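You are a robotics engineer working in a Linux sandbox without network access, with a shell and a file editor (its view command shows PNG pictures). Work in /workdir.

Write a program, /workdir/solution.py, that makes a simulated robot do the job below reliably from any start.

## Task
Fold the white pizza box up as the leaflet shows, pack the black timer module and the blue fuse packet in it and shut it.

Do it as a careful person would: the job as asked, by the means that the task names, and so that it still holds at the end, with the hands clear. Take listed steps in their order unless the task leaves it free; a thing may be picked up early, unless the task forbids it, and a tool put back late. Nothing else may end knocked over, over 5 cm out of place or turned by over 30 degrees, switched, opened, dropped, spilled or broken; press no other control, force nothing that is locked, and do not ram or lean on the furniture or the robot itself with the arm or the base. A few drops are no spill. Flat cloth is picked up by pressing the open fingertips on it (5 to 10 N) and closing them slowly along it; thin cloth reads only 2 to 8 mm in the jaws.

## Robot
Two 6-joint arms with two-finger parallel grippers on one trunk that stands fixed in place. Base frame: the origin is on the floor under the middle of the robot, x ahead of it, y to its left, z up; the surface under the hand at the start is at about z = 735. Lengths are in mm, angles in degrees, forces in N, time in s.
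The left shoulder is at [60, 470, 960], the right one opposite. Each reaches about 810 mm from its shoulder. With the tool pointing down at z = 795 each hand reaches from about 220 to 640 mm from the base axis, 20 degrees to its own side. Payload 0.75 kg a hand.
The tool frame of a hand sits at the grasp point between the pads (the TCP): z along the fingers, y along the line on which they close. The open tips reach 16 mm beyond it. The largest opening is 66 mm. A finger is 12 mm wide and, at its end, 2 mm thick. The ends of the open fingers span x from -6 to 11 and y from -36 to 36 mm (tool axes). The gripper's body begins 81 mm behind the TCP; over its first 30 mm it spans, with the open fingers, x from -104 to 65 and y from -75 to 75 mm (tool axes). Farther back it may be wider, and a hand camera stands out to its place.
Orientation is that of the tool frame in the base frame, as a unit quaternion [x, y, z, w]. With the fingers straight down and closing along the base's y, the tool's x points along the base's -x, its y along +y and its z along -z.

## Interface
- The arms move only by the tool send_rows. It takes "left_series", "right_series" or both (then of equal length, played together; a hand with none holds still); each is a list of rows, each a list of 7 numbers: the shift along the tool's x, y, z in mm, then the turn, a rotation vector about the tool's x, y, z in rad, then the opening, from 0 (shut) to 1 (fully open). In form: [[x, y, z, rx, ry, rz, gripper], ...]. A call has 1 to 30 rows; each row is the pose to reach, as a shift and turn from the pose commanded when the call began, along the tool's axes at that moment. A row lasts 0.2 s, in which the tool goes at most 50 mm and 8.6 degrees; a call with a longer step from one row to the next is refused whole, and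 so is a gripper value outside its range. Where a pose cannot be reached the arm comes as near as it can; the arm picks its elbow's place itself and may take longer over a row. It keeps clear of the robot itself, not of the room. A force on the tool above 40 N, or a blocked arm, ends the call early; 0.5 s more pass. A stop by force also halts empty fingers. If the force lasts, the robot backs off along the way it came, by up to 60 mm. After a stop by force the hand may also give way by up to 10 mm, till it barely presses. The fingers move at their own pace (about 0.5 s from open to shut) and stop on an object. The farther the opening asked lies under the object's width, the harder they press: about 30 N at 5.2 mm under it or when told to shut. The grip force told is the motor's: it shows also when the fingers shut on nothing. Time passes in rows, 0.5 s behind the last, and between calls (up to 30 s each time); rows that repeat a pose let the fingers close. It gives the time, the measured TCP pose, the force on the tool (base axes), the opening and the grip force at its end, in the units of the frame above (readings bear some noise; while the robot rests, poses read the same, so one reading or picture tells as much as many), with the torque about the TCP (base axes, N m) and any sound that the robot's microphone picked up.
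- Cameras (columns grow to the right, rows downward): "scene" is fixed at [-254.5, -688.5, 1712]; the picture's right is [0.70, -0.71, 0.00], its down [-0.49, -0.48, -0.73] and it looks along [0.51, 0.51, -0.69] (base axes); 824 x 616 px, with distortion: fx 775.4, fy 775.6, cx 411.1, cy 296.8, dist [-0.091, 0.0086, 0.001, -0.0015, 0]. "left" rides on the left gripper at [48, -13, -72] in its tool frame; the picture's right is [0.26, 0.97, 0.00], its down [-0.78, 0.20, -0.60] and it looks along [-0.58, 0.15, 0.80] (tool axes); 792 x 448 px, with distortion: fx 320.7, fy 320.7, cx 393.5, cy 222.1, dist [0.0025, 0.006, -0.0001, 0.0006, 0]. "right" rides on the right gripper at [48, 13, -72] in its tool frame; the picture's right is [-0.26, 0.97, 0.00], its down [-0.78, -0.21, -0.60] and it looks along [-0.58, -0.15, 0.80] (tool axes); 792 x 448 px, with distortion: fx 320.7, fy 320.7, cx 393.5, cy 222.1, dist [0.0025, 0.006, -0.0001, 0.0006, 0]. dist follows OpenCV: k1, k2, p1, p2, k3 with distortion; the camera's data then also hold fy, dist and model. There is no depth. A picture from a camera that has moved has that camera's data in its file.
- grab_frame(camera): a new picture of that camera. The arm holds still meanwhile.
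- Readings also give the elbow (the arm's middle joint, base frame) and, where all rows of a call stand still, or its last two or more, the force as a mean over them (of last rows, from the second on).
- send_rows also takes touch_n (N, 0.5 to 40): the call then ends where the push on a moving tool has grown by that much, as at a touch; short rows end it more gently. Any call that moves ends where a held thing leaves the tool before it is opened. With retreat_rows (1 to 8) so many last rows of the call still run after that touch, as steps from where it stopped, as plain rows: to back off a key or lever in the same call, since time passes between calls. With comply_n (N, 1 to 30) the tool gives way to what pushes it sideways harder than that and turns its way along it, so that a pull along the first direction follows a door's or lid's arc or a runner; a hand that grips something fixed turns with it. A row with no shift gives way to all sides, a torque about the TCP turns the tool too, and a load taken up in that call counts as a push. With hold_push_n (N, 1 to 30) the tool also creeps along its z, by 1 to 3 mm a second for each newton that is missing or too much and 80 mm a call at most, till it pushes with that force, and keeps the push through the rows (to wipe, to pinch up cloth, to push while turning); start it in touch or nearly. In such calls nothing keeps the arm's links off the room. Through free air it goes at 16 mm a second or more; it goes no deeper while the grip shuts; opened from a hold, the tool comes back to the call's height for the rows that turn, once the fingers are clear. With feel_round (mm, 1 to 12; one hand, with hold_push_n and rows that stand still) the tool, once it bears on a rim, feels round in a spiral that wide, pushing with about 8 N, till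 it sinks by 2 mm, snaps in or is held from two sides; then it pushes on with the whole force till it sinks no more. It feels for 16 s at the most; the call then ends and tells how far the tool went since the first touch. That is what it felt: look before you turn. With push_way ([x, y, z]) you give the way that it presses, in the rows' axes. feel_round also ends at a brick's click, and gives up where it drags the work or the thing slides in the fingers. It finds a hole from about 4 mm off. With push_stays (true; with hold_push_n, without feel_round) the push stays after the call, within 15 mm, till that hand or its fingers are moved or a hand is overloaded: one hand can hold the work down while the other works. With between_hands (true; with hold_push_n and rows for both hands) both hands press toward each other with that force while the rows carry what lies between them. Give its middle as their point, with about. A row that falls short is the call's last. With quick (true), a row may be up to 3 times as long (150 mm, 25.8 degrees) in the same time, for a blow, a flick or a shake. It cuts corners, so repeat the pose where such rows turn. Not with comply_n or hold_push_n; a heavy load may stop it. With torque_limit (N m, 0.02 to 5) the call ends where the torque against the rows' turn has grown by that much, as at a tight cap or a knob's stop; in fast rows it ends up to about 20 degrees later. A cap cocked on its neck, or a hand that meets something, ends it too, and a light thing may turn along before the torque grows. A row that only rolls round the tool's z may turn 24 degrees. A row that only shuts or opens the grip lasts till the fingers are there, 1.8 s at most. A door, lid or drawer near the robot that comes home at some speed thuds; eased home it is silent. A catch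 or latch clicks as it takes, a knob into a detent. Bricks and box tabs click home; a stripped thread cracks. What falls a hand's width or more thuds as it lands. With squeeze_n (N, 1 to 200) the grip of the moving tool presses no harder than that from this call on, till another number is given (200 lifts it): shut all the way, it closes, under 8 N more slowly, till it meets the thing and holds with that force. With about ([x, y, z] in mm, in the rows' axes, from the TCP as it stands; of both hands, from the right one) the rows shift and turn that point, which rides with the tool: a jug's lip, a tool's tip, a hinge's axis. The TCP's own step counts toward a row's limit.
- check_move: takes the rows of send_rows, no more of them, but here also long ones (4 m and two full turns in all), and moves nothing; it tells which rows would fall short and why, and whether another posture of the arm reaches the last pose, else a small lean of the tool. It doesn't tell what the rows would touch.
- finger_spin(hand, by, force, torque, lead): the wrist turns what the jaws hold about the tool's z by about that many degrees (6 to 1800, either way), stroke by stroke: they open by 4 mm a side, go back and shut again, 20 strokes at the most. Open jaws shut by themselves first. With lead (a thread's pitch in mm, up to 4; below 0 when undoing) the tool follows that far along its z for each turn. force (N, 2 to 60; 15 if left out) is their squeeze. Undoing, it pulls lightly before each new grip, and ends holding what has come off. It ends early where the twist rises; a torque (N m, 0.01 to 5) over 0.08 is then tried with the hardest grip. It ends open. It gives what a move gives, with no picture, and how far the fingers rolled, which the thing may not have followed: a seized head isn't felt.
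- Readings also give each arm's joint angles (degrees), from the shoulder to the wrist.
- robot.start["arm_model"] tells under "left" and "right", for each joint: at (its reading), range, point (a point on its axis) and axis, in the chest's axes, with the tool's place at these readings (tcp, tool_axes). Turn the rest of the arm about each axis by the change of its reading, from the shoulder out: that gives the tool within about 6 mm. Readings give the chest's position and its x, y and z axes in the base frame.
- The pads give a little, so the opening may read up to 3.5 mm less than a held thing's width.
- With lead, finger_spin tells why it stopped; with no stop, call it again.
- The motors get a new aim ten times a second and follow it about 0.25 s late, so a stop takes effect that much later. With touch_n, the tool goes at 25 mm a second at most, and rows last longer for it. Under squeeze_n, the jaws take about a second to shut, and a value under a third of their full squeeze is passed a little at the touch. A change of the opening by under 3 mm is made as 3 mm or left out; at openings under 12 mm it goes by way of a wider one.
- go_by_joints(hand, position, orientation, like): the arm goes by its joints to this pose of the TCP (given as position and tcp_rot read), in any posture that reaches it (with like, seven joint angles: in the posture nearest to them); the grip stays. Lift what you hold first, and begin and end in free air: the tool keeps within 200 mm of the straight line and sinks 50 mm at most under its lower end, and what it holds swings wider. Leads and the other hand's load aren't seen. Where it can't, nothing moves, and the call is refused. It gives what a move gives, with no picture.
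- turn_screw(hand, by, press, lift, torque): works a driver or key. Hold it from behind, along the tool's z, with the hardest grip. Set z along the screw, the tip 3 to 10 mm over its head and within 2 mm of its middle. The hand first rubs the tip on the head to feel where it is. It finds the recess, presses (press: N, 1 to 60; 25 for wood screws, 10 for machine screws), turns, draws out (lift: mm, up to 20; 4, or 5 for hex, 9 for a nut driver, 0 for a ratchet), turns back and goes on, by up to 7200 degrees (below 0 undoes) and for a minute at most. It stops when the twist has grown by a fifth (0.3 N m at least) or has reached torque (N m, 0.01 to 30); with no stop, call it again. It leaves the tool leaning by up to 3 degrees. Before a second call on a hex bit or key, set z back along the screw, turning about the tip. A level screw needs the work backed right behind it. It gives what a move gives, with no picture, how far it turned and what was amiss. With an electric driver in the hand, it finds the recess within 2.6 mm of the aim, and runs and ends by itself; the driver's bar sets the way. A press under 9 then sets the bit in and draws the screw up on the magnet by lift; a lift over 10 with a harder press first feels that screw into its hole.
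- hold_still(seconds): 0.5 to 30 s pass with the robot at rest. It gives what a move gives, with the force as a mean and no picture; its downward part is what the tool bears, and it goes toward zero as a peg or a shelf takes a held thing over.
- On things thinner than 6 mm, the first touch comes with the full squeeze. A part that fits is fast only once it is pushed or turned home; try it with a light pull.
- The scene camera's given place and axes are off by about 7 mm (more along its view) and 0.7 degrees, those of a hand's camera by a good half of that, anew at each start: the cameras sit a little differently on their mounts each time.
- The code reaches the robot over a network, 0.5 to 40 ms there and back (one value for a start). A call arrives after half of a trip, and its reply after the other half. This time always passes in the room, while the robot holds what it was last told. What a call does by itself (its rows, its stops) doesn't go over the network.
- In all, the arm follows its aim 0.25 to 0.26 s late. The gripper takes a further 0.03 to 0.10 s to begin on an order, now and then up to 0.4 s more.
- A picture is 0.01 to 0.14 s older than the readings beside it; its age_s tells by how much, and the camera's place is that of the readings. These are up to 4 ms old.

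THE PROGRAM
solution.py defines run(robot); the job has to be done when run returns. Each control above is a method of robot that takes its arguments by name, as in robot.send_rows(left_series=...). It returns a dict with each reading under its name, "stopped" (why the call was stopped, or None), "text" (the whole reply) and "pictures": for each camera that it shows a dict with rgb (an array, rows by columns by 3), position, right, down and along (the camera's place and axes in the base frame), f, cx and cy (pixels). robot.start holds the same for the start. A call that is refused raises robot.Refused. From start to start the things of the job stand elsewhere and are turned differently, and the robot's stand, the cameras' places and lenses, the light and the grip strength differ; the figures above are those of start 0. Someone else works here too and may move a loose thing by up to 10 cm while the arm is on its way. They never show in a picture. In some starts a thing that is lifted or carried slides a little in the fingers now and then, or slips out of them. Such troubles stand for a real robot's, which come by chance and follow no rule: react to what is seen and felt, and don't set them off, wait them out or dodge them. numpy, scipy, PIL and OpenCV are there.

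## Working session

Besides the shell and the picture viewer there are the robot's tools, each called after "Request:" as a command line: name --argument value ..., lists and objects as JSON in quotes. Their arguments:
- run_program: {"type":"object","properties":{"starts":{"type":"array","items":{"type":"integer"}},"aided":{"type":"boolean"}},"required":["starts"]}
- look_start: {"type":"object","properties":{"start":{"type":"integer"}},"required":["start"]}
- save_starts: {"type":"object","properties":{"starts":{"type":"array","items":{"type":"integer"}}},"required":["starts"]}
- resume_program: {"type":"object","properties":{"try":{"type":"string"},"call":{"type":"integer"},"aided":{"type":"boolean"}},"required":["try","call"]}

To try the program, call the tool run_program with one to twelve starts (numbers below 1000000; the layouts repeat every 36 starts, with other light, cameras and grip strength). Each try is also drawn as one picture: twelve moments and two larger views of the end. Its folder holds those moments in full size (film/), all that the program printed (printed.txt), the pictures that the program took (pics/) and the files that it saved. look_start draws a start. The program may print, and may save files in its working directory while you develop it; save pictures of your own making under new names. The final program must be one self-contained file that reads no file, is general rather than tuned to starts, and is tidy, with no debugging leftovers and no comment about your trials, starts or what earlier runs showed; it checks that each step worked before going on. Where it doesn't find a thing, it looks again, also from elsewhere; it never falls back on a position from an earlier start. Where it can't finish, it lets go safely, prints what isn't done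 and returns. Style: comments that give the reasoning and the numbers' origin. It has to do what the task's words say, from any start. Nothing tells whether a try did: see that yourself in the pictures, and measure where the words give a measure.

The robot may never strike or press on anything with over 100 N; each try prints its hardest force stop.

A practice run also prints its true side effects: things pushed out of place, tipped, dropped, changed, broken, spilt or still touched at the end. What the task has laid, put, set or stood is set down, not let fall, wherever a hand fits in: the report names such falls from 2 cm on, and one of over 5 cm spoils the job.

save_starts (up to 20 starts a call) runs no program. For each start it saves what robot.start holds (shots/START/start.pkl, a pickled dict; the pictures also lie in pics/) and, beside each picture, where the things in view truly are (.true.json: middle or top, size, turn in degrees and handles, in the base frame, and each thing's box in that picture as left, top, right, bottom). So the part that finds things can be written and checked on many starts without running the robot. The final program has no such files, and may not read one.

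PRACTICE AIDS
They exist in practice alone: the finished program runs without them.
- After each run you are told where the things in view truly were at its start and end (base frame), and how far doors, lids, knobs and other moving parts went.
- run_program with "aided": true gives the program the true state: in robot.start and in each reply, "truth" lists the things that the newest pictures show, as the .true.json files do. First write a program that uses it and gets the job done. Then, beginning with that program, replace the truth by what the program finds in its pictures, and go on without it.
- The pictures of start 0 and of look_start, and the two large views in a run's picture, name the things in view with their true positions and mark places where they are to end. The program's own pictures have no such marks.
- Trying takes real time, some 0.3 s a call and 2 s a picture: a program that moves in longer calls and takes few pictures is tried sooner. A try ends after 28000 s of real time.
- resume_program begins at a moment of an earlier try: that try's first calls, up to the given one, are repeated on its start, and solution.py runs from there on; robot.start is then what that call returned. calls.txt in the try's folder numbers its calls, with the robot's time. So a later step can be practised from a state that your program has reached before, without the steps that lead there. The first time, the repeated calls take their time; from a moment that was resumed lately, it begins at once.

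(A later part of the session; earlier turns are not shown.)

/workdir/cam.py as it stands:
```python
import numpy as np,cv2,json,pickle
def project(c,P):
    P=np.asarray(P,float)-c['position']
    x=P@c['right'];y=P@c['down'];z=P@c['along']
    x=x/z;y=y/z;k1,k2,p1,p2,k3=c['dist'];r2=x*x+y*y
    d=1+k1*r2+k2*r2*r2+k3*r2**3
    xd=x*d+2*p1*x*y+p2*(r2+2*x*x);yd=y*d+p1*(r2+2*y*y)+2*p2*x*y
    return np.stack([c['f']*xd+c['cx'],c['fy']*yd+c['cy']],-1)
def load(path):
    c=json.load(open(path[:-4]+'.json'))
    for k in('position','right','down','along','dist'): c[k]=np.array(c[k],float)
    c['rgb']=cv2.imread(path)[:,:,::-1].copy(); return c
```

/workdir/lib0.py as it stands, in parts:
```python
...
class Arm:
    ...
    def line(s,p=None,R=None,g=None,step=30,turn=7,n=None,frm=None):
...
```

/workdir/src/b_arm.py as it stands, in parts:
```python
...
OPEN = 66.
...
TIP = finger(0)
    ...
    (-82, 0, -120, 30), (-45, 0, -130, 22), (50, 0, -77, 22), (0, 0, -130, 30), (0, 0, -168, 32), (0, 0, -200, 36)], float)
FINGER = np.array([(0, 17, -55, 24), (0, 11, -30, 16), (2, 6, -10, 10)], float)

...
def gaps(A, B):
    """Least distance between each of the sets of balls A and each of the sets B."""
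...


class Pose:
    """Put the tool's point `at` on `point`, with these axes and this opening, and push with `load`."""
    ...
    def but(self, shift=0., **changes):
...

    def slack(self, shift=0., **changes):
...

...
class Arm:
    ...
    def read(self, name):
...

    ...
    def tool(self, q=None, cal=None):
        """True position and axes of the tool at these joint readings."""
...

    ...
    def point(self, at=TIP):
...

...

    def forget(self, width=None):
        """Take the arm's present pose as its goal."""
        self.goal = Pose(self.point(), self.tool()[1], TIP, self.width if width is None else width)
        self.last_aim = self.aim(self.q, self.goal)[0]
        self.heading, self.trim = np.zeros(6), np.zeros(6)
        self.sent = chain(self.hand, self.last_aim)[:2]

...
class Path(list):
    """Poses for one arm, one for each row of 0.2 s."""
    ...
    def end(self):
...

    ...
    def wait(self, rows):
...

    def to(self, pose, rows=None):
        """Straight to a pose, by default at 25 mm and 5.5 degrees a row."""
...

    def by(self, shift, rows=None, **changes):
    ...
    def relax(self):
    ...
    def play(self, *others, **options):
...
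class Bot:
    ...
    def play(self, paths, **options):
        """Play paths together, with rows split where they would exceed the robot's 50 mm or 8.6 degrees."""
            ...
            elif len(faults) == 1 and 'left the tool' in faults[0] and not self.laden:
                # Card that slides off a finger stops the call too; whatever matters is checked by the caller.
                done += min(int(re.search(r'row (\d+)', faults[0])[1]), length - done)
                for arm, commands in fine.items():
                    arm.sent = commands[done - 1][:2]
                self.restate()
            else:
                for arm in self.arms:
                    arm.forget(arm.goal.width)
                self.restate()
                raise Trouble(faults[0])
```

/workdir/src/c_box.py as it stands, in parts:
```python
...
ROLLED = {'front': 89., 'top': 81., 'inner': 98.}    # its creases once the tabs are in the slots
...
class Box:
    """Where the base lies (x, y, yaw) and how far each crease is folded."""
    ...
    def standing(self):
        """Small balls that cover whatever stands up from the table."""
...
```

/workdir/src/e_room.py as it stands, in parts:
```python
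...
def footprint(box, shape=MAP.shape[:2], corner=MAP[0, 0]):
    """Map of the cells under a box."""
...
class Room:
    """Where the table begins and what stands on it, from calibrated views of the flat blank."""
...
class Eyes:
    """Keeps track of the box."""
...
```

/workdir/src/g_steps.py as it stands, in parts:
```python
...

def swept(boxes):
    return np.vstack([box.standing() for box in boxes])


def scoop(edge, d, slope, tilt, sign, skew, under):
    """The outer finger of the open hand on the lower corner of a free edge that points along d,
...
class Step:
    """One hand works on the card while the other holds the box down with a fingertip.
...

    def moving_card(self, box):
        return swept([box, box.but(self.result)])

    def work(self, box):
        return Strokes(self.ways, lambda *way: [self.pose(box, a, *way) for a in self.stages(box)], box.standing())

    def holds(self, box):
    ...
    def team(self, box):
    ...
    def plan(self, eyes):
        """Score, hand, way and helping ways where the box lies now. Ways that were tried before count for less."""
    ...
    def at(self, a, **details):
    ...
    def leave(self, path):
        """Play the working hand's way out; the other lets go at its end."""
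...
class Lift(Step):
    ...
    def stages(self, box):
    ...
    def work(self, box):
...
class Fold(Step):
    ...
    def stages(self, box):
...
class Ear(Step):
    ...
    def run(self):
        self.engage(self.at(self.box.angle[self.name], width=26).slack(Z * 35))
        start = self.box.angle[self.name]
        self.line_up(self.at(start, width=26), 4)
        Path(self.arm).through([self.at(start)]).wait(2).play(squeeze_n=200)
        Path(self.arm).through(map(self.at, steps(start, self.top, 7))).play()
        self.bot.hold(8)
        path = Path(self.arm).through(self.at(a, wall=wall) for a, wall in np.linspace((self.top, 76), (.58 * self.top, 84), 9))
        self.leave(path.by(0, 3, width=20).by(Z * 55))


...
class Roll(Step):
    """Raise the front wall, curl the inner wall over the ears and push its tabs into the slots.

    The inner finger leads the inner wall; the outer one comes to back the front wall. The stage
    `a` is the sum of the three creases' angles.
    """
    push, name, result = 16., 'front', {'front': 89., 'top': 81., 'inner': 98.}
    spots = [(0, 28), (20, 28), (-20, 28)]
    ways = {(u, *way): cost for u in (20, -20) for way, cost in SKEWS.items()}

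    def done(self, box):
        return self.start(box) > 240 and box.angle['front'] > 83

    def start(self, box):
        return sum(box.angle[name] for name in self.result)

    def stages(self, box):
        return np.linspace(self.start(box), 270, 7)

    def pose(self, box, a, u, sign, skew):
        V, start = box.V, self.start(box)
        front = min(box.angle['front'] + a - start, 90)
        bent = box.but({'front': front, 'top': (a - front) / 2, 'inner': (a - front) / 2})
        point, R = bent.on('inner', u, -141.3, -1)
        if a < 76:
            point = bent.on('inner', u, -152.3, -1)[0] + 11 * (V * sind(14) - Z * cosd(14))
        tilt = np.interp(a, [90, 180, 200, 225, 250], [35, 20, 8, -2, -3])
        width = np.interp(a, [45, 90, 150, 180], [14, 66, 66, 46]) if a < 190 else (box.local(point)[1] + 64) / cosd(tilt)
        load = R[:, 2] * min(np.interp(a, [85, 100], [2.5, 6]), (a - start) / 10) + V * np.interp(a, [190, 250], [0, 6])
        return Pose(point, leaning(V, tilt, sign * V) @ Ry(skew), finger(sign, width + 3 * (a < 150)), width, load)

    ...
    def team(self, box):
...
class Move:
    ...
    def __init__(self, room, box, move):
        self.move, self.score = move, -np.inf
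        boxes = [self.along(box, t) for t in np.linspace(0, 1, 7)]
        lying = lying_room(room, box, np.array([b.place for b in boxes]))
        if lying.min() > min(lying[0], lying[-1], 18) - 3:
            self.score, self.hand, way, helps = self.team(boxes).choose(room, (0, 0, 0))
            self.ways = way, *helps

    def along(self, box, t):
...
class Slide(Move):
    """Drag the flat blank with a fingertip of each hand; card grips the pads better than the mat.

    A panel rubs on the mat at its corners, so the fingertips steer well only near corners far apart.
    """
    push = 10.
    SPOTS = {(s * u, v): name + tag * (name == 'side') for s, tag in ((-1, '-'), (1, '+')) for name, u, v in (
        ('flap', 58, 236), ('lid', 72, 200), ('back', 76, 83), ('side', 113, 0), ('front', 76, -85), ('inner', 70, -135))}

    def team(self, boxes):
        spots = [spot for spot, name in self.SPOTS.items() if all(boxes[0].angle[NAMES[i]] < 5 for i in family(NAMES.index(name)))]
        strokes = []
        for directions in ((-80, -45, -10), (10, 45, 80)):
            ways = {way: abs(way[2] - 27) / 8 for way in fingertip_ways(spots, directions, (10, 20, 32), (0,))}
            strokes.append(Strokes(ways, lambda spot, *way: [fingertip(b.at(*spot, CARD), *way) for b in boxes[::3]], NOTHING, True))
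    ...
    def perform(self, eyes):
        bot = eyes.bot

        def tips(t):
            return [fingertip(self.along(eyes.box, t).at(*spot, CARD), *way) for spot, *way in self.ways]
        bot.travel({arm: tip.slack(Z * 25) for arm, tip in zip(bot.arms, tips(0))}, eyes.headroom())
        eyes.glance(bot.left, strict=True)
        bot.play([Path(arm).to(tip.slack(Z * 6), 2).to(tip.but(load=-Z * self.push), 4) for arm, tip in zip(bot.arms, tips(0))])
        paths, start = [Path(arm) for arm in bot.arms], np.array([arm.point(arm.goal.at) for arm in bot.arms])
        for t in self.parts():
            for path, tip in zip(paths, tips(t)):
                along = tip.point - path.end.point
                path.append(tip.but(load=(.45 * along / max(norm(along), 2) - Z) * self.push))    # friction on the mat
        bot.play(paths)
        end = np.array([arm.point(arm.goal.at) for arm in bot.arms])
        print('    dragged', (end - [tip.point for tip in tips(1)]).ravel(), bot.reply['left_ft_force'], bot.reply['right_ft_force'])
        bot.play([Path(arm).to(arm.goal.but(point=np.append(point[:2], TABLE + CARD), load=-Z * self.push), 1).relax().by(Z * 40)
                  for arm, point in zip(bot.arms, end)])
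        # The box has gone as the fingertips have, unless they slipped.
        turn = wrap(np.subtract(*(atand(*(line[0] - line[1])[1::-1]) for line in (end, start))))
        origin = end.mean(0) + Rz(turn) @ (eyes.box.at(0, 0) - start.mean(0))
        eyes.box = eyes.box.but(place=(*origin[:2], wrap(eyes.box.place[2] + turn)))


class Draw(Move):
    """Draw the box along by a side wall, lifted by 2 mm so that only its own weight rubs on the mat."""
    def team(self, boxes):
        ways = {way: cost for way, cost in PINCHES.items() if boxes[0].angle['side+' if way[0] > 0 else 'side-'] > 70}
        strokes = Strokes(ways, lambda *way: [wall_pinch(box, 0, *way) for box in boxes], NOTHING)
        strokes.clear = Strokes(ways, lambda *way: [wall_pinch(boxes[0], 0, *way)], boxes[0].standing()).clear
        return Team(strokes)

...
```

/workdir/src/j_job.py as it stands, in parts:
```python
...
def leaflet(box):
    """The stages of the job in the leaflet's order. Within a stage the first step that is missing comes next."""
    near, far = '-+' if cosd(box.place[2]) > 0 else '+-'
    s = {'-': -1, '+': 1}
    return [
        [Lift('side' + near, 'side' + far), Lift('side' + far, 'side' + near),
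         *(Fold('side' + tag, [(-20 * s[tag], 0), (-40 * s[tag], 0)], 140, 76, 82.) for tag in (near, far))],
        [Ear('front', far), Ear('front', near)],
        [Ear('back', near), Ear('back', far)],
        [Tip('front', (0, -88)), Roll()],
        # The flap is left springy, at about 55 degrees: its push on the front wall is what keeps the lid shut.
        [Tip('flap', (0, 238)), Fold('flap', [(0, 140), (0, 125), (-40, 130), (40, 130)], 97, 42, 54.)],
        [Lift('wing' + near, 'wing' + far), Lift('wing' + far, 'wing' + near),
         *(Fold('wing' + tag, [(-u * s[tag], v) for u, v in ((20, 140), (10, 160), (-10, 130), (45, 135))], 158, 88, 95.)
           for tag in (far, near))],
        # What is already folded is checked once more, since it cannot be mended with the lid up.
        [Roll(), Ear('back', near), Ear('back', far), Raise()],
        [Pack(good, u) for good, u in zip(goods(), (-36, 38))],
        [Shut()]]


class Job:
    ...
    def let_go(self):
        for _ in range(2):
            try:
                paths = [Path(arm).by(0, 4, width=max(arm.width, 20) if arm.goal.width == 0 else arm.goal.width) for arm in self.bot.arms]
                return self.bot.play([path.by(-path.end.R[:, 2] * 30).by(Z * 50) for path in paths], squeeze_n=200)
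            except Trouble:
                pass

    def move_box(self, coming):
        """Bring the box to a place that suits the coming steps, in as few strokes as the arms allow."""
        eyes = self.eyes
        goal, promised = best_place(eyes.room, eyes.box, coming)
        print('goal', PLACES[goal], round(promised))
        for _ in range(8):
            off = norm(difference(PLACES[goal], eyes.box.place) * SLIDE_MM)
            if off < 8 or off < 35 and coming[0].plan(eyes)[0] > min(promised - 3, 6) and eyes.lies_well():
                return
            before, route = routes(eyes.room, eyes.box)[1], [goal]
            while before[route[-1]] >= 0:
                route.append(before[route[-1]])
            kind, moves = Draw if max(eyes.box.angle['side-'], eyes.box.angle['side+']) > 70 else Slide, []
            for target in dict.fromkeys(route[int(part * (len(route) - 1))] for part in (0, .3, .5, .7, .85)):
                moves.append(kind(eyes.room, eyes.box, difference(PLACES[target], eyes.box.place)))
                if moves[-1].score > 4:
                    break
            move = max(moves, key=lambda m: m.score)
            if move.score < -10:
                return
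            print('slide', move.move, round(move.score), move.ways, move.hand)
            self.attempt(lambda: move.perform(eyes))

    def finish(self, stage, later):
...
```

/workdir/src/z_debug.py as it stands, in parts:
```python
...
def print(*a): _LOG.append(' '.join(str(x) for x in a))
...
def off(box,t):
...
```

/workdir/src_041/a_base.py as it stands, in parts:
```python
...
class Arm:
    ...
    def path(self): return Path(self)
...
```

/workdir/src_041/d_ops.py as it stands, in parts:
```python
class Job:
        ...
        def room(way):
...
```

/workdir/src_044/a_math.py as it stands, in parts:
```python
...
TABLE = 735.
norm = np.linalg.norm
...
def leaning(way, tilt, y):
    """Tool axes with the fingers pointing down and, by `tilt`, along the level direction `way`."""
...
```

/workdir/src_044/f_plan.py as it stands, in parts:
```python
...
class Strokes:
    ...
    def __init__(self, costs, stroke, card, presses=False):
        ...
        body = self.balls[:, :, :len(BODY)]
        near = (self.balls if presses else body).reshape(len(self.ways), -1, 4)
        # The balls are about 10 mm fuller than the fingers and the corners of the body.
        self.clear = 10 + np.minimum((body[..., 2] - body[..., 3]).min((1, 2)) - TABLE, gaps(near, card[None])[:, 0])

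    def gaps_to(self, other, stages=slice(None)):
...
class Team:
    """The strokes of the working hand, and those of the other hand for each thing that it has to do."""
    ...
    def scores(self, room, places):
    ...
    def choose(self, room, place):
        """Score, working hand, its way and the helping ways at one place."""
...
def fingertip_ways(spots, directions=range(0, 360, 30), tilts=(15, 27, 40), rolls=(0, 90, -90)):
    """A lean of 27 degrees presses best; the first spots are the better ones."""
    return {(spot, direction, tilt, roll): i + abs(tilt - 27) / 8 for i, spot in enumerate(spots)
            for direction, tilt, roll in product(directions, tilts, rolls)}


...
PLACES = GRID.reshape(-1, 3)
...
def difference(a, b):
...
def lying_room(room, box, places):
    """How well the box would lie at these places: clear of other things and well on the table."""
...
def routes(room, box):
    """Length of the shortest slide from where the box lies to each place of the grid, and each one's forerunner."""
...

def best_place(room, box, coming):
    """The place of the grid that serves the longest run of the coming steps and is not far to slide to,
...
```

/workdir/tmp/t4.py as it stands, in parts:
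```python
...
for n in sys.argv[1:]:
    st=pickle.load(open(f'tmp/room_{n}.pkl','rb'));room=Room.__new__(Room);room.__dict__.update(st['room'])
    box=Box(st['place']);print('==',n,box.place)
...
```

```bash
cd /workdir && python3 - <<'E'
s=open('src/b_arm.py').read()
s=s.replace("FINGER = np.array([(0, 17, -55, 24), (0, 11, -30, 16), (2, 6, -10, 10)], float)","FINGER = np.array([(0, 12, -55, 24), (1, 6, -28, 16), (2, 3, -8, 11)], float)")
s=s.replace("""    def forget(self, width=None):
        \"\"\"Take the arm's present pose as its goal.\"\"\"
        self.goal = Pose(self.point(), self.tool()[1], TIP, self.width if width is None else width)""","""    def forget(self):
        \"\"\"Take the arm's present pose as its goal.\"\"\"
        self.goal = Pose(self.point(), self.tool()[1], TIP, self.width)""")
s=s.replace("arm.forget(arm.goal.width)","arm.forget()")
open('src/b_arm.py','w').write(s)

s=open('src/f_plan.py').read()
s=s.replace('''        near = (self.balls if presses else body).reshape(len(self.ways), -1, 4)
        # The balls are about 10 mm fuller than the fingers and the corners of the body.
        self.clear = 10 + np.minimum((body[..., 2] - body[..., 3]).min((1, 2)) - TABLE, gaps(near, card[None])[:, 0])
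''','''        near = (self.balls if presses else body).reshape(len(self.ways), -1, 4)
        # The balls are about 5 mm fuller than the hand and the card together.
        self.clear = 5 + np.minimum((body[..., 2] - body[..., 3]).min((1, 2)) - TABLE + 5, gaps(near, card[None])[:, 0])
''')
open('src/f_plan.py','w').write(s)

s=open('src/g_steps.py').read()
s=s.replace('''    def moving_card(self, box):
        return swept([box, box.but(self.result)])

''','''    def bent(self, box, a):
        return box.but({self.name: a})

    def moving_card(self, box):
        return np.vstack([self.bent(box, a).standing() for a in self.stages(box)])

''')
s=s.replace('''def swept(boxes):
    return np.vstack([box.standing() for box in boxes])


''','')
# Raise
s=s.replace('''    def moving_card(self, box):
        return swept([box, box.but({'back': 90})])

    def pose(self, box, a, sign, skew):
        raised = box.but({'back': min(a, 90), 'lid': box.angle['lid'] + max(a - 90, 0)})
''','''    def bent(self, box, a):
        return box.but({'back': min(a, 90), 'lid': box.angle['lid'] + max(a - 90, 0)})

    def pose(self, box, a, sign, skew):
        raised = self.bent(box, a)
''')
# Roll
s=s.replace("push, name, result = 16., 'front', {'front': 89., 'top': 81., 'inner': 98.}","push, name, result = 16., 'front', ROLLED")
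s=s.replace("    spots = [(0, 28), (20, 28), (-20, 28)]\n    ways = {(u, *way)","    spots = [(u, v) for v in (30, 38) for u in (0, 20, -20)]\n    ways = {(u, *way)")
s=s.replace('''        return np.linspace(self.start(box), 270, 7)

    def pose(self, box, a, u, sign, skew):
        V, start = box.V, self.start(box)
        front = min(box.angle['front'] + a - start, 90)
        bent = box.but({'front': front, 'top': (a - front) / 2, 'inner': (a - front) / 2})
''','''        return [max(a, self.start(box)) for a in (0, 60, 90, 120, 160, 190, 210, 230, 270)]

    def bent(self, box, a):
        """The wall's top has to stay short of level, or the tabs would land on the floor before the slots."""
        front = min(box.angle['front'] + a - self.start(box), 90)
        top = min(box.angle['top'] + (a - front - box.angle['top'] - box.angle['inner']) / 2, 58)
        return box.but({'front': front, 'top': top, 'inner': a - front - top})

    def pose(self, box, a, u, sign, skew):
        V, start, bent = box.V, self.start(box), self.bent(box, a)
''')
s=s.replace("+ V * np.interp(a, [190, 250], [0, 6])\n        return Pose(point, leaning(V, tilt","+ (V + Z / 2) * np.interp(a, [190, 250], [0, 6])\n        return Pose(point, leaning(V, tilt")
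# Ear
s=s.replace("for a, wall in np.linspace((self.top, 76), (.58 * self.top, 84), 9))\n        self.leave(path.by(0, 3, width=20).by(Z * 55))","for a, wall in np.linspace((self.top, 76), (.58 * self.top, 84), 9))\n        path.to(self.at(.58 * self.top, wall=92), 2).wait(2).to(self.at(.58 * self.top, wall=86), 1)\n        self.leave(path.by(0, 3, width=20).by(Z * 55))")
# Slide
s=s.replace('''        bot.play([Path(arm).to(tip.slack(Z * 6), 2).to(tip.but(load=-Z * self.push), 4) for arm, tip in zip(bot.arms, tips(0))])
''','''        # The finger that goes farther does the work, while pressing with the other mostly adds friction.
        lengths = np.array([norm(b.point - a.point) for a, b in zip(tips(0), tips(1))])
        pushes = 5 + 12 * lengths / lengths.max()
        bot.play([Path(arm).to(tip.slack(Z * 6), 2).to(tip.but(load=-Z * push), 4) for arm, tip, push in zip(bot.arms, tips(0), pushes)])
''')
s=s.replace('''            for path, tip in zip(paths, tips(t)):
                along = tip.point - path.end.point
                path.append(tip.but(load=(.45 * along / max(norm(along), 2) - Z) * self.push))''','''            for path, tip, push in zip(paths, tips(t), pushes):
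                along = tip.point - path.end.point
                path.append(tip.but(load=(.4 * along / max(norm(along), 2) - Z) * push))''')
s=s.replace("load=-Z * self.push), 1).relax().by(Z * 40)","load=-Z * 5), 1).relax().by(Z * 40)")
s=s.replace("    push = 10.\n    SPOTS","    SPOTS")
open('src/g_steps.py','w').write(s)

s=open('src/j_job.py').read()
s=s.replace("paths = [Path(arm).by(0, 4, width=max(arm.width, 20) if arm.goal.width == 0 else arm.goal.width) for arm in self.bot.arms]","paths = [Path(arm).by(0, 4, width=min(arm.width + 14, OPEN)) for arm in self.bot.arms]")
s=s.replace("140, 76, 82.)","148, 78, 86.)")
open('src/j_job.py','w').write(s)
E
cat > tmp/t23.py <<'E'
from lib import *
for run in sys.argv[1:]:
    st=pickle.load(open(f'runs/046_start{run}/state.pkl','rb'));room=Room.__new__(Room);room.__dict__.update(st['room'])
    box=Box(st['place']);print(run,box.place,room.line,room.board);P=PLACES[lying_room(room,box,PLACES)>15];S=[]
    for step in leaflet(box)[0]:
        S.append(step.team(box).scores(room,P));box=box.but(step.result)
    S=np.array(S);m3=S[:3].min(0)
    for yaw in range(-180,180,10):
        m=P[:,2]==yaw
        if m.any() and m3[m].max()>-8: i=m3[m].argmax();print(P[m][i],S[:,m][:,i],(m3[m]>5).sum(),S[:,m].max(1))
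E
./py tmp/t23.py 0 17
```

```text
0 [406.5 -37.8  -6.8] [  0.  222.7] [ 352. -276.]
[ 380.   80. -160.] [  3.9  -0.2  -0.5 -11.1] 0 [8.5 3.  1.9 3.2]
[ 380.   80. -150.] [8.  5.2 4.1 0.7] 0 [13.3  8.2  6.4  1.6]
[ 360.   40. -140.] [11.7  9.7  9.5  5.8] 9 [14.5 11.9  9.5  6.5]
[ 360.   60. -130.] [15.8 15.1 11.5  1.6] 6 [18.  15.1 11.5  4.1]
[ 360.   80. -120.] [13.5 17.2 10.5  0.7] 2 [13.5 17.2 10.5  0.7]
[360. -20. -50.] [ 9.7 11.   6.6  0.7] 1 [ 9.7 11.   7.   5.1]
[360. -20. -40.] [5.  6.7 6.7 0.7] 1 [5.  9.1 9.6 4.5]
[360. -20. -30.] [-0.4 -1.3 -1.4  3.5] 0 [-0.4 11.9  7.1  3.5]
[400. 120.  10.] [-2.6 -4.  -4.6 -7. ] 0 [ 4.6  1.3  4.3 -1.9]
[400. 100.  20.] [-0.9  6.  -0.7 -4.5] 0 [ 7.3  6.   4.6 -0.5]
[400.  80.  30.] [1.3 6.7 3.2 0.7] 0 [ 8.2 11.9  7.1  0.7]
[420.  60.  40.] [-0.2 12.9  3.5  0.7] 0 [ 8.9 12.9  7.5  1.4]
[440.  60.  50.] [ 1.5 11.6  1.5  0.7] 0 [ 8.  11.6  6.6  1.3]
[460.  80.  80.] [13.3  3.1 -6.2  0.1] 0 [13.3  3.1 -6.2  0.1]
[440.  40. 130.] [ 6.9  0.   0.6 -0.8] 0 [ 6.9  0.   0.6 -0.8]
[420.  60. 140.] [ 3.3 -5.7 -5.3 -0.8] 0 [ 3.3 -5.7 -5.3 -0.6]
17 [475.8  26.3  -2.2] [  0. 369.] [ 528. -272.]
[ 440.   80. -140.] [-1.8  1.1 -0.4 -4.5] 0 [-1.8  3.  -0.4 -4.5]
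[ 440.   80. -130.] [ 1.8  7.6  0.2 -3.9] 0 [ 1.8  7.8  1.5 -3.9]
[ 440.   60. -120.] [ 9.  10.8  5.6  0.3] 1 [ 9.5 11.   5.6  0.3]
[ 440.   40. -110.] [10.7 12.   7.5  0.3] 3 [13.2 12.8  7.5  0.3]
[ 440.   20. -100.] [11.4 13.2  7.9  0.3] 4 [13.7 14.8  7.9  0.3]
[440.   0. -90.] [11.2 15.5  7.5  0.3] 3 [11.2 15.5  7.5  0.7]
[440. -20. -80.] [10.3 16.4  6.5  0.3] 2 [10.3 16.4  6.5  0.7]
[440. -20. -70.] [ 6.4 13.3  7.5  0.7] 1 [ 6.4 14.2  7.5  0.7]
[440. -20. -60.] [-0.1 10.5  4.9  0.7] 0 [-0.1 10.5  4.9  2. ]
[500.  40.  80.] [-0.2  5.9 -3.6  0.3] 0 [7.3 7.3 0.6 0.3]
[500.  20.  90.] [ 3.8 10.2 -0.3  0.2] 0 [ 7.5 10.2  0.2  0.2]
[500.   0. 100.] [ 4.7  2.3  1.  -0.8] 0 [ 8.8  6.4  1.  -0.4]
[500.  20. 110.] [ 6.8  3.2  2.5 -1.8] 0 [ 8.2  3.3  2.5 -0.8]
[480.   0. 120.] [ 8.8  3.5  3.  -0.8] 0 [8.8 3.5 3.  0. ]
[480.  20. 130.] [ 4.2 -4.  -3.5 -0.8] 0 [ 4.2 -4.  -3.5 -0.4]
```

```bash
cd /workdir && python3 - <<'E'
s=open('src/f_plan.py').read()
a=s.index("def best_place")
s=s[:a]+'''def has_handle(box):
    return max(box.angle['side-'], box.angle['side+']) > 65


def best_place(room, box, coming):
    """The place of the grid that serves the longest run of the coming steps and is not far to slide to,
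    and its score for the first of them. A score of 0 will do; 8 allows for a slide that ends a little off.

    Without a wall to take it by the blank slips under the fingers, so then a slide costs three times as much.
    """
    length = routes(room, box)[0]
    alive = np.flatnonzero(length < max(600, length.min() + 300))
    first = np.full(len(PLACES), -np.inf)
    first[alive] = coming[0].team(box).scores(room, PLACES[alive])
    goals = alive = np.flatnonzero(first >= min(8 if has_handle(box) else 5, first.max() - 3))
    worth = 10 * first - length * (1 if has_handle(box) else 3)
    for done, step in zip(coming, coming[1:]):
        box = box.but(done.result)
        if len(alive) and not step.done(box):
            score = step.team(box).scores(room, PLACES[alive])
            alive, score = alive[score > 3], score[score > 3]
            worth[alive] += 4 * score + (70 if has_handle(box) else 200)    # for a slide saved
    goal = goals[worth[goals].argmax()]
    return goal, first[goal]
'''
s=s.replace("(spot, direction, tilt, roll): i + abs(tilt - 27) / 8","(spot, direction, tilt, roll): i / 2 + abs(tilt - 27) / 8")
open('src/f_plan.py','w').write(s)
s=open('src/j_job.py').read()
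s=s.replace("Draw if max(eyes.box.angle['side-'], eyes.box.angle['side+']) > 70 else Slide","Draw if has_handle(eyes.box) else Slide")
s=s.replace("[(-20 * s[tag], 0), (-40 * s[tag], 0)], 148","[(-u * s[tag], v) for v in (0, 35, -35) for u in (15, 35)], 148")
s=s.replace("for part in (0, .3, .5, .7, .85))","for part in (0, .3, .5, .7, .85) if len(route) > 1 or not part)")
open('src/j_job.py','w').write(s)
s=open('src/g_steps.py').read()
s=s.replace("else 'side-'] > 70}","else 'side-'] > 65}")
open('src/g_steps.py','w').write(s)
E
cat > tmp/t5.py <<'E'
from lib import *
from multiprocessing import Pool
import io,contextlib
def one(n):
  out=io.StringIO()
  with contextlib.redirect_stdout(out):
    f=f'tmp/room_{n}.pkl' if '_' not in n else sorted(glob.glob(f'runs/{n.split("_")[0]}_start{n.split("_")[1]}'))[0]+'/state.pkl'
    st=pickle.load(open(f,'rb'));room=Room.__new__(Room);room.__dict__.update(st['room'])
    J=Job.__new__(Job);J.eyes=e=Eyes.__new__(Eyes);e.room=room;e.box=Box(st['place']);e.look=lambda *a:None;t=time.process_time();log=[f'== {n} {e.box.place} {room.line[1]:.0f} {room.board}\n']
    def sl(self,eyes): eyes.box=eyes.box.but(place=eyes.box.place+self.move);log.append(f'\n  {type(self).__name__}({self.score:.0f})->{np.int32(np.round(eyes.box.place))}')
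    Slide.perform=Draw.perform=sl
    def pf(self,eyes,*a): log.append(f'{str(self)[:14].replace(" ","")}={self.plan(eyes)[0]:.0f}{a[0][0]}');eyes.box=eyes.box.but(self.result);self.packed=True
    Step.perform=pf
    L=leaflet(e.box)
    try:
      for i,stage in enumerate(L): J.finish(stage,sum(L[i+1:],[]))
    except Trouble as x: log.append(f'TROUBLE {x}')
  return ' '.join(log)+f' [{time.process_time()-t:.0f} s]'
with Pool(2) as p:
    for t in p.imap(one,sys.argv[1:]): print(t.replace('\n \n','\n'))
E
export OMP_NUM_THREADS=1; time ./py tmp/t5.py 046_0 046_17 046_4 046_30 046_23 046_33
```

```text
== 046_0 [406.5 -37.8  -6.8] 223 [ 352. -276.]
  Slide(13)->[360 120  10] liftside-=5l 
  Slide(17)->[400  80  20] liftside+=6r foldside-=3r 
  Draw(19)->[360 -20 -40] foldside+=8r earfrontear+=13r 
  Draw(15)->[400 -20 -20] earfrontear-=13r earbackear-=19l 
  Draw(15)->[360  80 -20] 
  Draw(1)->[340 100 -10] 
  Draw(8)->[320 120   0] earbackear+=14l tipfront=4l 
  Draw(7)->[340  60   0] 
  Draw(2)->[360  40   0] 
  Draw(8)->[400   0 -20] rollfront=5r 
  Draw(11)->[480 -60  50] tipflap=18r foldflap=8l liftwing-=15l liftwing+=12r foldwing+=12l foldwing-=3r 
  Draw(13)->[360 -60  20] 
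  Draw(1)->[340 -60  10] 
  Draw(3)->[320 -80   0] raiseback=10l packtimermod=20r packfusepack=15r shutlid=16l [52 s]
== 046_17 [475.8  26.3  -2.2] 369 [ 528. -272.]
  Slide(8)->[480  20 -40] 
  Slide(9)->[440 -20 -70] liftside-=6r liftside+=13l foldside-=8l foldside+=5r earfrontear+=4r 
  Draw(8)->[440 -40 -30] earfrontear-=9r earbackear-=14l 
  Draw(8)->[ 440   60 -120] earbackear+=3r tipfront=4r 
  Draw(14)->[440   0 -60] rollfront=-2r 
  Draw(10)->[ 460   40 -120] 
  Draw(3)->[ 500   80 -140] 
  Draw(8)->[ 520  120 -160] 
  Draw(15)->[ 520  120 -210] 
  Draw(10)->[ 560   80 -230] tipflap=10l foldflap=6r liftwing-=12l liftwing+=5r foldwing+=4l foldwing-=5r 
  Draw(10)->[ 440   20 -200] raiseback=6r 
  Draw(12)->[ 480    0 -230] 
  Draw(4)->[ 500  -20 -250] 
  Draw(5)->[ 500  -20 -300] 
  Draw(11)->[ 440  -80 -340] packtimermod=13r packfusepack=3r shutlid=4l [44 s]
== 046_4 [ 452.3   61.1 -180.5] 275 [ 396. -276.]
  Slide(9)->[ 380   60 -110] liftside+=17l liftside-=13r foldside+=9r foldside-=6l earfrontear-=8l earfrontear+=6r earbackear+=8r earbackear-=5l tipfront=4r 
  Draw(20)->[360  20 -40] 
  Draw(15)->[400 -20 -20] rollfront=7r 
  Draw(13)->[480 -80  50] tipflap=20r foldflap=6l liftwing+=18r liftwing-=15l foldwing-=4r foldwing+=10l 
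  Draw(21)->[380 -80  30] 
  Draw(15)->[360 -80  20] 
  Draw(1)->[340 -80  10] raiseback=9l packtimermod=20r packfusepack=12r shutlid=12l [41 s]
== 046_30 [442.4  -3.7  37.3] 264 [ 356. -264.]
  Slide(9)->[460  20  80] liftside-=7l liftside+=14r foldside-=3r foldside+=5l 
  Draw(12)->[460  80 120] earfrontear+=16l 
  Draw(14)->[460  80  60] 
  Draw(10)->[420  40  40] earfrontear-=16r earbackear-=6l earbackear+=6l 
  Draw(9)->[400  40 -10] tipfront=10l 
  Draw(20)->[400  20 -10] rollfront=0r 
  Draw(10)->[480 -60  50] tipflap=18r foldflap=8l liftwing-=15l liftwing+=12r foldwing+=12l foldwing-=3r 
  Draw(19)->[440 -40  30] raiseback=-3l packtimermod=10r packfusepack=0r shutlid=4l [52 s]
== 046_23 [316.4  31.   -5.6] 100 [ 328. -260.]
  Slide(6)->[380  20 -40] 
  Slide(9)->[360   0 -80] liftside-=18r liftside+=17l foldside-=11l foldside+=7r earfrontear+=9r earfrontear-=5l earbackear-=14l earbackear+=7r 
  Draw(22)->[380   0 -60] tipfront=15l 
  Draw(21)->[380   0 -40] rollfront=3r 
  Draw(5)->[480 -60  50] tipflap=18r foldflap=8l liftwing-=15l liftwing+=12r foldwing+=12l foldwing-=3r 
  Draw(19)->[460 -60  40] TROUBLE this step did not work: raise back [92 s]
== 046_33 [401.7  38.4  -3.8] 270 [ 400. -300.]
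  Slide(6)->[380 -20 -80] liftside-=18r liftside+=14l foldside-=12l foldside+=5r earfrontear+=8r earfrontear-=5l earbackear-=10l earbackear+=7r tipfront=5l 
  Draw(17)->[380   0 -50] rollfront=3r 
  Draw(9)->[420   0  20] 
  Draw(14)->[480 -40  50] tipflap=15r foldflap=6l liftwing-=17l liftwing+=10r foldwing+=12l foldwing-=5r 
  Draw(16)->[400 -40  30] raiseback=8l packtimermod=13r packfusepack=4r shutlid=8l [43 s]
real	3m1.865s
user	4m35.238s
sys	0m49.511s
```

```bash
cd /workdir && cat > tmp/t23.py <<'E'
from lib import *
run,stage,k=sys.argv[1],int(sys.argv[2]),int(sys.argv[3])
st=pickle.load(open(f'runs/046_start{run}/state.pkl','rb'));room=Room.__new__(Room);room.__dict__.update(st['room'])
box=Box(st['place']);L=leaflet(box)
for step in sum(L[:stage],[])+L[stage][:k]: box=box.but(step.result)
step=L[stage][k];print(step,room.line,room.board);P=PLACES[lying_room(room,box,PLACES)>15];team=step.team(box);s=team.scores(room,P)
w=Team(team.work,hands=team.hands).scores(room,P)
for yaw in range(-180,180,10):
    m=P[:,2]==yaw
    if m.any() and w[m].max()>-3:
        p=P[m][s[m].argmax()];print(p,(s[m]>3).sum(),f'work {w[m].max():.0f}',*[np.round(x,1) if i==0 else x for i,x in enumerate(team.choose(room,p))])
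print('clear',team.work.clear.max(),[h.clear.max() for h in team.helps])
E
./py tmp/t23.py 23 6 3;  ./py tmp/t23.py 23 8 0; ./py tmp/t23.py 17 3 1
```

```text
raise back [  0.  100.4] [ 328. -260.]
[ 340.   80. -180.] 1 work 5 4.6 right (-1, 0) [((30, 0), 30, 27, 90)]
[ 340.  100. -170.] 5 work 7 5.6 right (-1, -15) [((-30, 15), 90, 27, -90)]
[ 440.   40. -160.] 1 work 9 5.2 right (-1, -15) [((0, 15), 90, 27, -90)]
[ 400.   60. -150.] 3 work 14 5.2 right (-1, -15) [((-30, 15), 90, 27, -90)]
[ 380.   20. -140.] 0 work 8 2.8 right (-1, -30) [((0, 15), 90, 27, 90)]
[ 340.   20. -130.] 0 work 2 0.7 right (-1, -30) [((0, 15), 90, 27, 90)]
[ 300.   20. -120.] 0 work -3 -2.8 right (-1, -30) [((-30, 15), 90, 27, 90)]
[300.  60. -60.] 0 work 3 1.1 left (1, -30) [((30, 15), 90, 27, -90)]
[320.  40. -50.] 4 work 8 4.6 left (1, -15) [((0, 15), 90, 27, -90)]
[320.  40. -40.] 20 work 15 8.8 left (1, 0) [((0, 15), 90, 27, -90)]
[320.  20. -30.] 33 work 20 8.8 left (1, 0) [((0, 15), 90, 27, 90)]
[320.  20. -20.] 45 work 23 8.8 left (1, 0) [((0, 15), 90, 27, 90)]
[300.   0. -10.] 58 work 23 8.8 left (1, 0) [((0, 15), 90, 27, 90)]
[360. -20.   0.] 54 work 23 11.0 left (1, 0) [((30, 0), 30, 27, 90)]
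[340.   0.  10.] 41 work 23 10.9 left (1, 0) [((30, 0), 30, 27, 90)]
[420. -20.  20.] 31 work 23 8.1 left (1, 0) [((30, 0), 30, 27, 90)]
[400. -40.  30.] 11 work 22 8.3 left (1, 15) [((30, 0), 30, 27, 90)]
[400. -40.  40.] 1 work 19 4.4 left (1, 30) [((30, 0), 30, 27, 90)]
[480.   0.  50.] 0 work 19 0.5 left (-1, 0) [((-30, 0), 30, 27, -90)]
[460. -40.  60.] 0 work 15 -1.4 left (1, 30) [((0, 0), 30, 27, 90)]
[500.  20.  70.] 0 work 15 -7.7 left (-1, 0) [((-30, 15), 30, 40, 90)]
[520.  40.  80.] 0 work 16 -11.4 left (-1, 0) [((-30, 0), 0, 40, -90)]
[520.   0.  90.] 0 work 20 -14.6 right (1, -15) [((0, 0), 180, 40, -90)]
[500.  60. 100.] 0 work 23 -11.5 right (1, -30) [((0, 15), 150, 27, -90)]
[500.   0. 110.] 0 work 21 -8.8 right (1, -15) [((30, 0), 150, 40, -90)]
[460.  40. 120.] 0 work 17 -1.4 right (-1, 30) [((0, 0), 150, 27, -90)]
[440.  40. 130.] 0 work 11 -1.4 right (-1, 30) [((0, 0), 150, 27, -90)]
[440.  60. 140.] 0 work 6 -17.9 right (1, 0) [((-30, 0), 150, 27, -90)]
[400.  80. 150.] 0 work -1 -12.4 right (-1, 0) [((-30, 0), 150, 27, -90)]
clear 56.15459750759253 [np.float64(12.341748460455488)]
shut lid [  0.  100.4] [ 328. -260.]
[ 360.   20. -180.] 46 work 20 19.9 right (-1, 0) [(-1, 0)]
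[ 340.   20. -170.] 49 work 21 17.5 right (-1, 0) [(-1, 15)]
[ 340.   20. -160.] 43 work 20 16.1 right (-1, 0) [(-1, 15)]
[ 320.   20. -150.] 35 work 16 13.6 right (-1, 0) [(-1, 30)]
[ 320.   20. -140.] 28 work 15 10.3 right (-1, 0) [(-1, 30)]
[ 360.   40. -130.] 6 work 10 5.8 right (-1, -30) [(-1, 30)]
[ 400.  -20. -120.] 0 work 9 -8.5 right (-1, -30) [(-1, 30)]
[ 380.  -40. -110.] 0 work -1 -19.1 right (1, 30) [(-1, 15)]
[300. 180. -90.] 0 work -2 -29.0 left (-1, 0) [(1, 15)]
[380. 160. -80.] 0 work 5 -23.9 left (-1, 30) [(-1, -15)]
[400. 160. -70.] 0 work 8 -10.8 left (-1, 30) [(-1, -15)]
[400. 120. -60.] 0 work 14 -1.2 left (1, -30) [(-1, 0)]
[360. -40. -50.] 9 work 18 5.8 left (1, -30) [(1, 30)]
[340.  20. -40.] 65 work 23 12.7 left (1, 0) [(1, 30)]
[320.   0. -30.] 84 work 23 13.6 left (1, 0) [(1, 30)]
[360.   0. -20.] 108 work 23 16.1 left (1, 0) [(1, 15)]
[340. -20. -10.] 126 work 23 17.5 left (1, 0) [(1, 15)]
[360. -20.   0.] 110 work 23 19.9 left (1, 0) [(1, 0)]
[320.   0.  10.] 88 work 23 17.5 left (1, 15) [(1, 0)]
[340. -40.  20.] 58 work 23 15.4 left (1, 15) [(1, 0)]
[380. -60.  30.] 28 work 20 10.5 left (1, 15) [(1, -15)]
[380. -60.  40.] 1 work 19 3.7 left (1, 30) [(1, -30)]
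[440. -60.  50.] 0 work 19 -1.0 left (1, 0) [(1, -30)]
[420. -60.  60.] 0 work 16 -8.0 left (1, 15) [(1, -30)]
[420. -60.  70.] 0 work 18 -13.8 left (-1, 0) [(1, -30)]
[400. -60.  80.] 0 work 18 -22.1 left (-1, 0) [(-1, 30)]
[400. 160.  90.] 0 work 20 -28.0 right (1, -30) [(1, 30)]
[380.  40. 100.] 0 work 21 -19.8 right (1, 0) [(1, 30)]
[420. 120. 110.] 0 work 22 -11.8 right (1, -15) [(-1, -30)]
[420. 120. 120.] 0 work 22 -4.7 right (1, -15) [(-1, -30)]
[420.  40. 130.] 0 work 20 0.3 right (1, 0) [(-1, -30)]
[420.  80. 140.] 8 work 17 5.7 right (1, 0) [(-1, -30)]
[380.  60. 150.] 25 work 12 10.5 right (-1, 15) [(-1, -15)]
[360.  40. 160.] 35 work 15 13.6 right (-1, 15) [(-1, -15)]
[380.  20. 170.] 41 work 18 16.7 right (-1, 0) [(-1, 0)]
clear 98.37131431952116 [np.float64(71.99173516239523)]
roll front [  0. 369.] [ 528. -272.]
[ 440.  120. -180.] 0 work 23 -53.8 left (-20, -1, 0) [((20, 30), 240, 40, 0), (72, 35, 1, 10)]
[ 440.  100. -170.] 0 work 23 -10.7 left (-20, -1, 0) [((0, 38), 240, 40, 90), (72, 35, -1, -10)]
[ 440.  100. -160.] 0 work 20 -2.5 left (-20, -1, 0) [((20, 30), 240, 40, 0), (72, 35, -1, -10)]
[ 440.  120. -150.] 0 work 18 -3.7 left (-20, -1, 0) [((20, 30), 210, 40, 0), (72, 35, -1, -10)]
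[ 480.   80. -140.] 0 work 17 -2.3 left (-20, -1, 0) [((20, 30), 180, 40, -90), (72, 35, -1, -10)]
[ 440.   80. -130.] 0 work 14 -2.8 left (-20, -1, 15) [((20, 30), 180, 27, -90), (72, 25, -1, 0)]
[ 460.   40. -120.] 0 work 11 -4.2 left (-20, -1, 30) [((20, 30), 180, 27, -90), (72, 25, 1, 0)]
[ 460.   20. -110.] 0 work 9 -4.6 left (-20, -1, 30) [((20, 30), 180, 27, -90), (72, 25, 1, 0)]
[ 460.  -20. -100.] 0 work 5 -7.3 left (-20, 1, -15) [((20, 30), 180, 40, 0), (72, 35, 1, 0)]
[480. -40. -90.] 0 work 7 -7.3 left (-20, 1, -15) [((20, 30), 180, 40, 0), (72, 35, 1, 0)]
[460.  40. -80.] 0 work 5 -5.8 right (20, -1, -15) [((-20, 30), 330, 27, -90), (-72, 35, -1, 0)]
[460. -20. -70.] 0 work 6 -4.9 right (20, 1, 30) [((-20, 30), 0, 27, 90), (-72, 25, -1, 0)]
[440. -20. -60.] 0 work 9 -1.8 right (20, 1, 30) [((-20, 38), 0, 27, 90), (-72, 25, -1, 10)]
[460. -40. -50.] 0 work 13 0.6 right (20, 1, 15) [((-20, 30), 0, 27, 90), (-72, 25, 1, 0)]
[440. -40. -40.] 0 work 11 1.2 right (20, 1, 15) [((-20, 38), 0, 27, 90), (-72, 25, 1, -10)]
[440.   0. -30.] 0 work 4 0.4 right (20, 1, 0) [((0, 38), 300, 40, -90), (-72, 25, 1, 0)]
[440. -20. -20.] 0 work 6 2.9 right (20, 1, 0) [((0, 38), 300, 40, -90), (-72, 25, 1, -10)]
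[440.   0. -10.] 0 work 3 -2.8 right (20, 1, 0) [((0, 38), 300, 40, -90), (-72, 35, 1, -10)]
[440.  20.   0.] 0 work 4 -25.4 right (20, 1, 0) [((-20, 38), 270, 40, -90), (-72, 25, -1, 10)]
[440. 160.  10.] 0 work 7 -45.8 right (-20, 1, -30) [((0, 30), 270, 40, -90), (72, 25, 1, 10)]
[440. 160.  20.] 0 work 5 -33.6 right (-20, 1, -30) [((-20, 30), 240, 40, -90), (72, 25, 1, 10)]
[460. 140.  30.] 0 work 2 -31.4 right (-20, 1, -30) [((-20, 30), 240, 40, -90), (72, 25, 1, 10)]
[460. -40. 140.] 0 work 1 -49.9 left (20, 1, 0) [((0, 38), 300, 40, 90), (-72, 25, -1, 10)]
[440.   0. 150.] 0 work 11 -81.8 left (20, 1, 0) [((0, 38), 300, 40, 90), (-72, 25, -1, 10)]
[440.  60. 160.] 0 work 16 -73.9 left (-20, -1, -15) [((0, 38), 270, 40, 90), (72, 25, 1, 10)]
[440.  80. 170.] 0 work 20 -58.0 left (-20, -1, 0) [((20, 38), 270, 40, 90), (72, 25, 1, 10)]
clear 53.398341519891375 [np.float64(30.655656676426766), np.float64(80.76662839856188)]
```

```bash
cd /workdir && cat > tmp/t24.py <<'E'
from lib import *
def setup(run,stage,k,place):
    st=pickle.load(open(f'runs/046_start{run}/state.pkl','rb'));room=Room.__new__(Room);room.__dict__.update(st['room'])
    box=Box(st['place']);L=leaflet(box)
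    for step in sum(L[:stage],[])+L[stage][:k]: box=box.but(step.result)
    return room,box.but(place=place),L[stage][k:]+sum(L[stage+1:],[])
if __name__=='__main__':
  for run,stage,k,place,goal in ((23,6,3,(460,-60,40),None),(0,0,0,(375,98,-53),(380,80,-140))):
    room,box,coming=setup(run,stage,k,place)
    goal,p=best_place(room,box,coming) if goal is None else (norm(PLACES-goal,axis=1).argmin(),0);print(PLACES[goal],p)
    length,before=routes(room,box);route=[goal]
    while before[route[-1]]>=0: route.append(before[route[-1]])
    kind=Draw if has_handle(box) else Slide
    for r in route[::-1]: print(PLACES[r],length[r].round(),lying_room(room,box,PLACES[r][None]),round(kind(room,box,difference(PLACES[r],box.place)).score,1))
    im=np.uint8(np.clip(room.to_any*4,0,255));im=np.dstack([im,im,im]);im[footprint(box)>0]=(0,0,255);cv2.imwrite(f'tmp/m{run}.png',cv2.resize(im[::-1,::-1],None,fx=2,fy=2))
  cv2.imwrite('tmp/o.png',np.hstack([cv2.imread(f'tmp/m{r}.png') for r in (23,0)]))
E
./py tmp/t24.py
```

```text
[380. -60.  10.] 8.623998558539196
[460. -60.  40.] 0.0 [20.] 20.7
[440. -60.  30.] inf [16.] -inf
[420. -60.  30.] inf [17.9] -inf
[400. -60.  20.] 86.0 [37.9] -inf
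[380. -60.  10.] 118.0 [45.6] -inf
[ 380.   80. -140.] 0
[380. 100. -50.] 0.0 [22.6] 14.9
[360. 120. -60.] inf [14.1] 12.9
[360. 140. -70.] inf [15.6] -inf
[360. 140. -80.] inf [12.] -inf
[360. 140. -90.] inf [14.4] -inf
[ 360.  140. -100.] inf [16.] -inf
[ 360.  140. -110.] inf [16.] -inf
[ 360.  120. -120.] inf [16.] -inf
[ 360.  100. -130.] inf [17.6] -inf
[ 380.   80. -140.] 349.0 [24.] -inf
```

```bash
cd /workdir && python3 - <<'E'
s=open('src/g_steps.py').read()
s=s.replace('''        self.move, self.score = move, -np.inf
        boxes = [self.along(box, t) for t in np.linspace(0, 1, 7)]
        lying = lying_room(room, box, np.array([b.place for b in boxes]))
        if lying.min() > min(lying[0], lying[-1], 18) - 3:
            self.score, self.hand, way, helps = self.team(boxes).choose(room, (0, 0, 0))
            self.ways = way, *helps
''','''        self.move = move
        boxes = [self.along(box, t) for t in np.linspace(0, 1, 7)]
        lying = lying_room(room, box, np.array([b.place for b in boxes]))
        score, self.hand, way, helps = self.team(boxes).choose(room, (0, 0, 0))
        self.score, self.ways = min(score, lying.min() - min(lying[0] - 8, 7)), (way, *helps)
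''')
open('src/g_steps.py','w').write(s)
s=open('src/j_job.py').read()
s=s.replace(" if len(route) > 1 or not part)",")")
open('src/j_job.py','w').write(s)
E
export OMP_NUM_THREADS=1; time ./py tmp/t5.py 046_0 046_23; grep -n "def standing" -A4 src/c_box.py
```

```text
== 046_0 [406.5 -37.8  -6.8] 223 [ 352. -276.]
  Slide(13)->[360 120  10] liftside-=5l 
  Slide(17)->[400  80  20] liftside+=6r foldside-=3r 
  Draw(17)->[360 -20 -40] foldside+=8r earfrontear+=13r 
  Draw(15)->[400 -20 -20] earfrontear-=13r earbackear-=19l 
  Draw(15)->[360  80 -20] 
  Draw(1)->[340 100 -10] 
  Draw(8)->[320 120   0] earbackear+=14l tipfront=4l 
  Draw(7)->[340  60   0] 
  Draw(2)->[360  40   0] 
  Draw(8)->[400   0 -20] rollfront=5r 
  Draw(11)->[480 -60  50] tipflap=18r foldflap=8l liftwing-=15l liftwing+=12r foldwing+=12l foldwing-=3r 
  Draw(13)->[360 -60  20] 
  Draw(1)->[340 -60  10] 
  Draw(3)->[320 -80   0] raiseback=10l packtimermod=20r packfusepack=15r shutlid=16l [54 s]
== 046_23 [316.4  31.   -5.6] 100 [ 328. -260.]
  Slide(6)->[380  20 -40] 
  Slide(9)->[360   0 -80] liftside-=18r liftside+=17l foldside-=11l foldside+=7r earfrontear+=9r earfrontear-=5l earbackear-=14l earbackear+=7r 
  Draw(15)->[380   0 -60] tipfront=15l 
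  Draw(16)->[380   0 -40] rollfront=3r 
  Draw(5)->[480 -60  50] tipflap=18r foldflap=8l liftwing-=15l liftwing+=12r foldwing+=12l foldwing-=3r 
  Draw(5)->[380 -60  10] raiseback=9l packtimermod=14r packfusepack=6r shutlid=15l [45 s]
111:    def standing(self):
112-        """Small balls that cover whatever stands up from the table."""
113-        points = self.points()
114-        return np.insert(points[points[:, 2] > TABLE + 8], 3, 3., axis=1)
real	0m55.603s
user	1m23.401s
sys	0m15.632s
```

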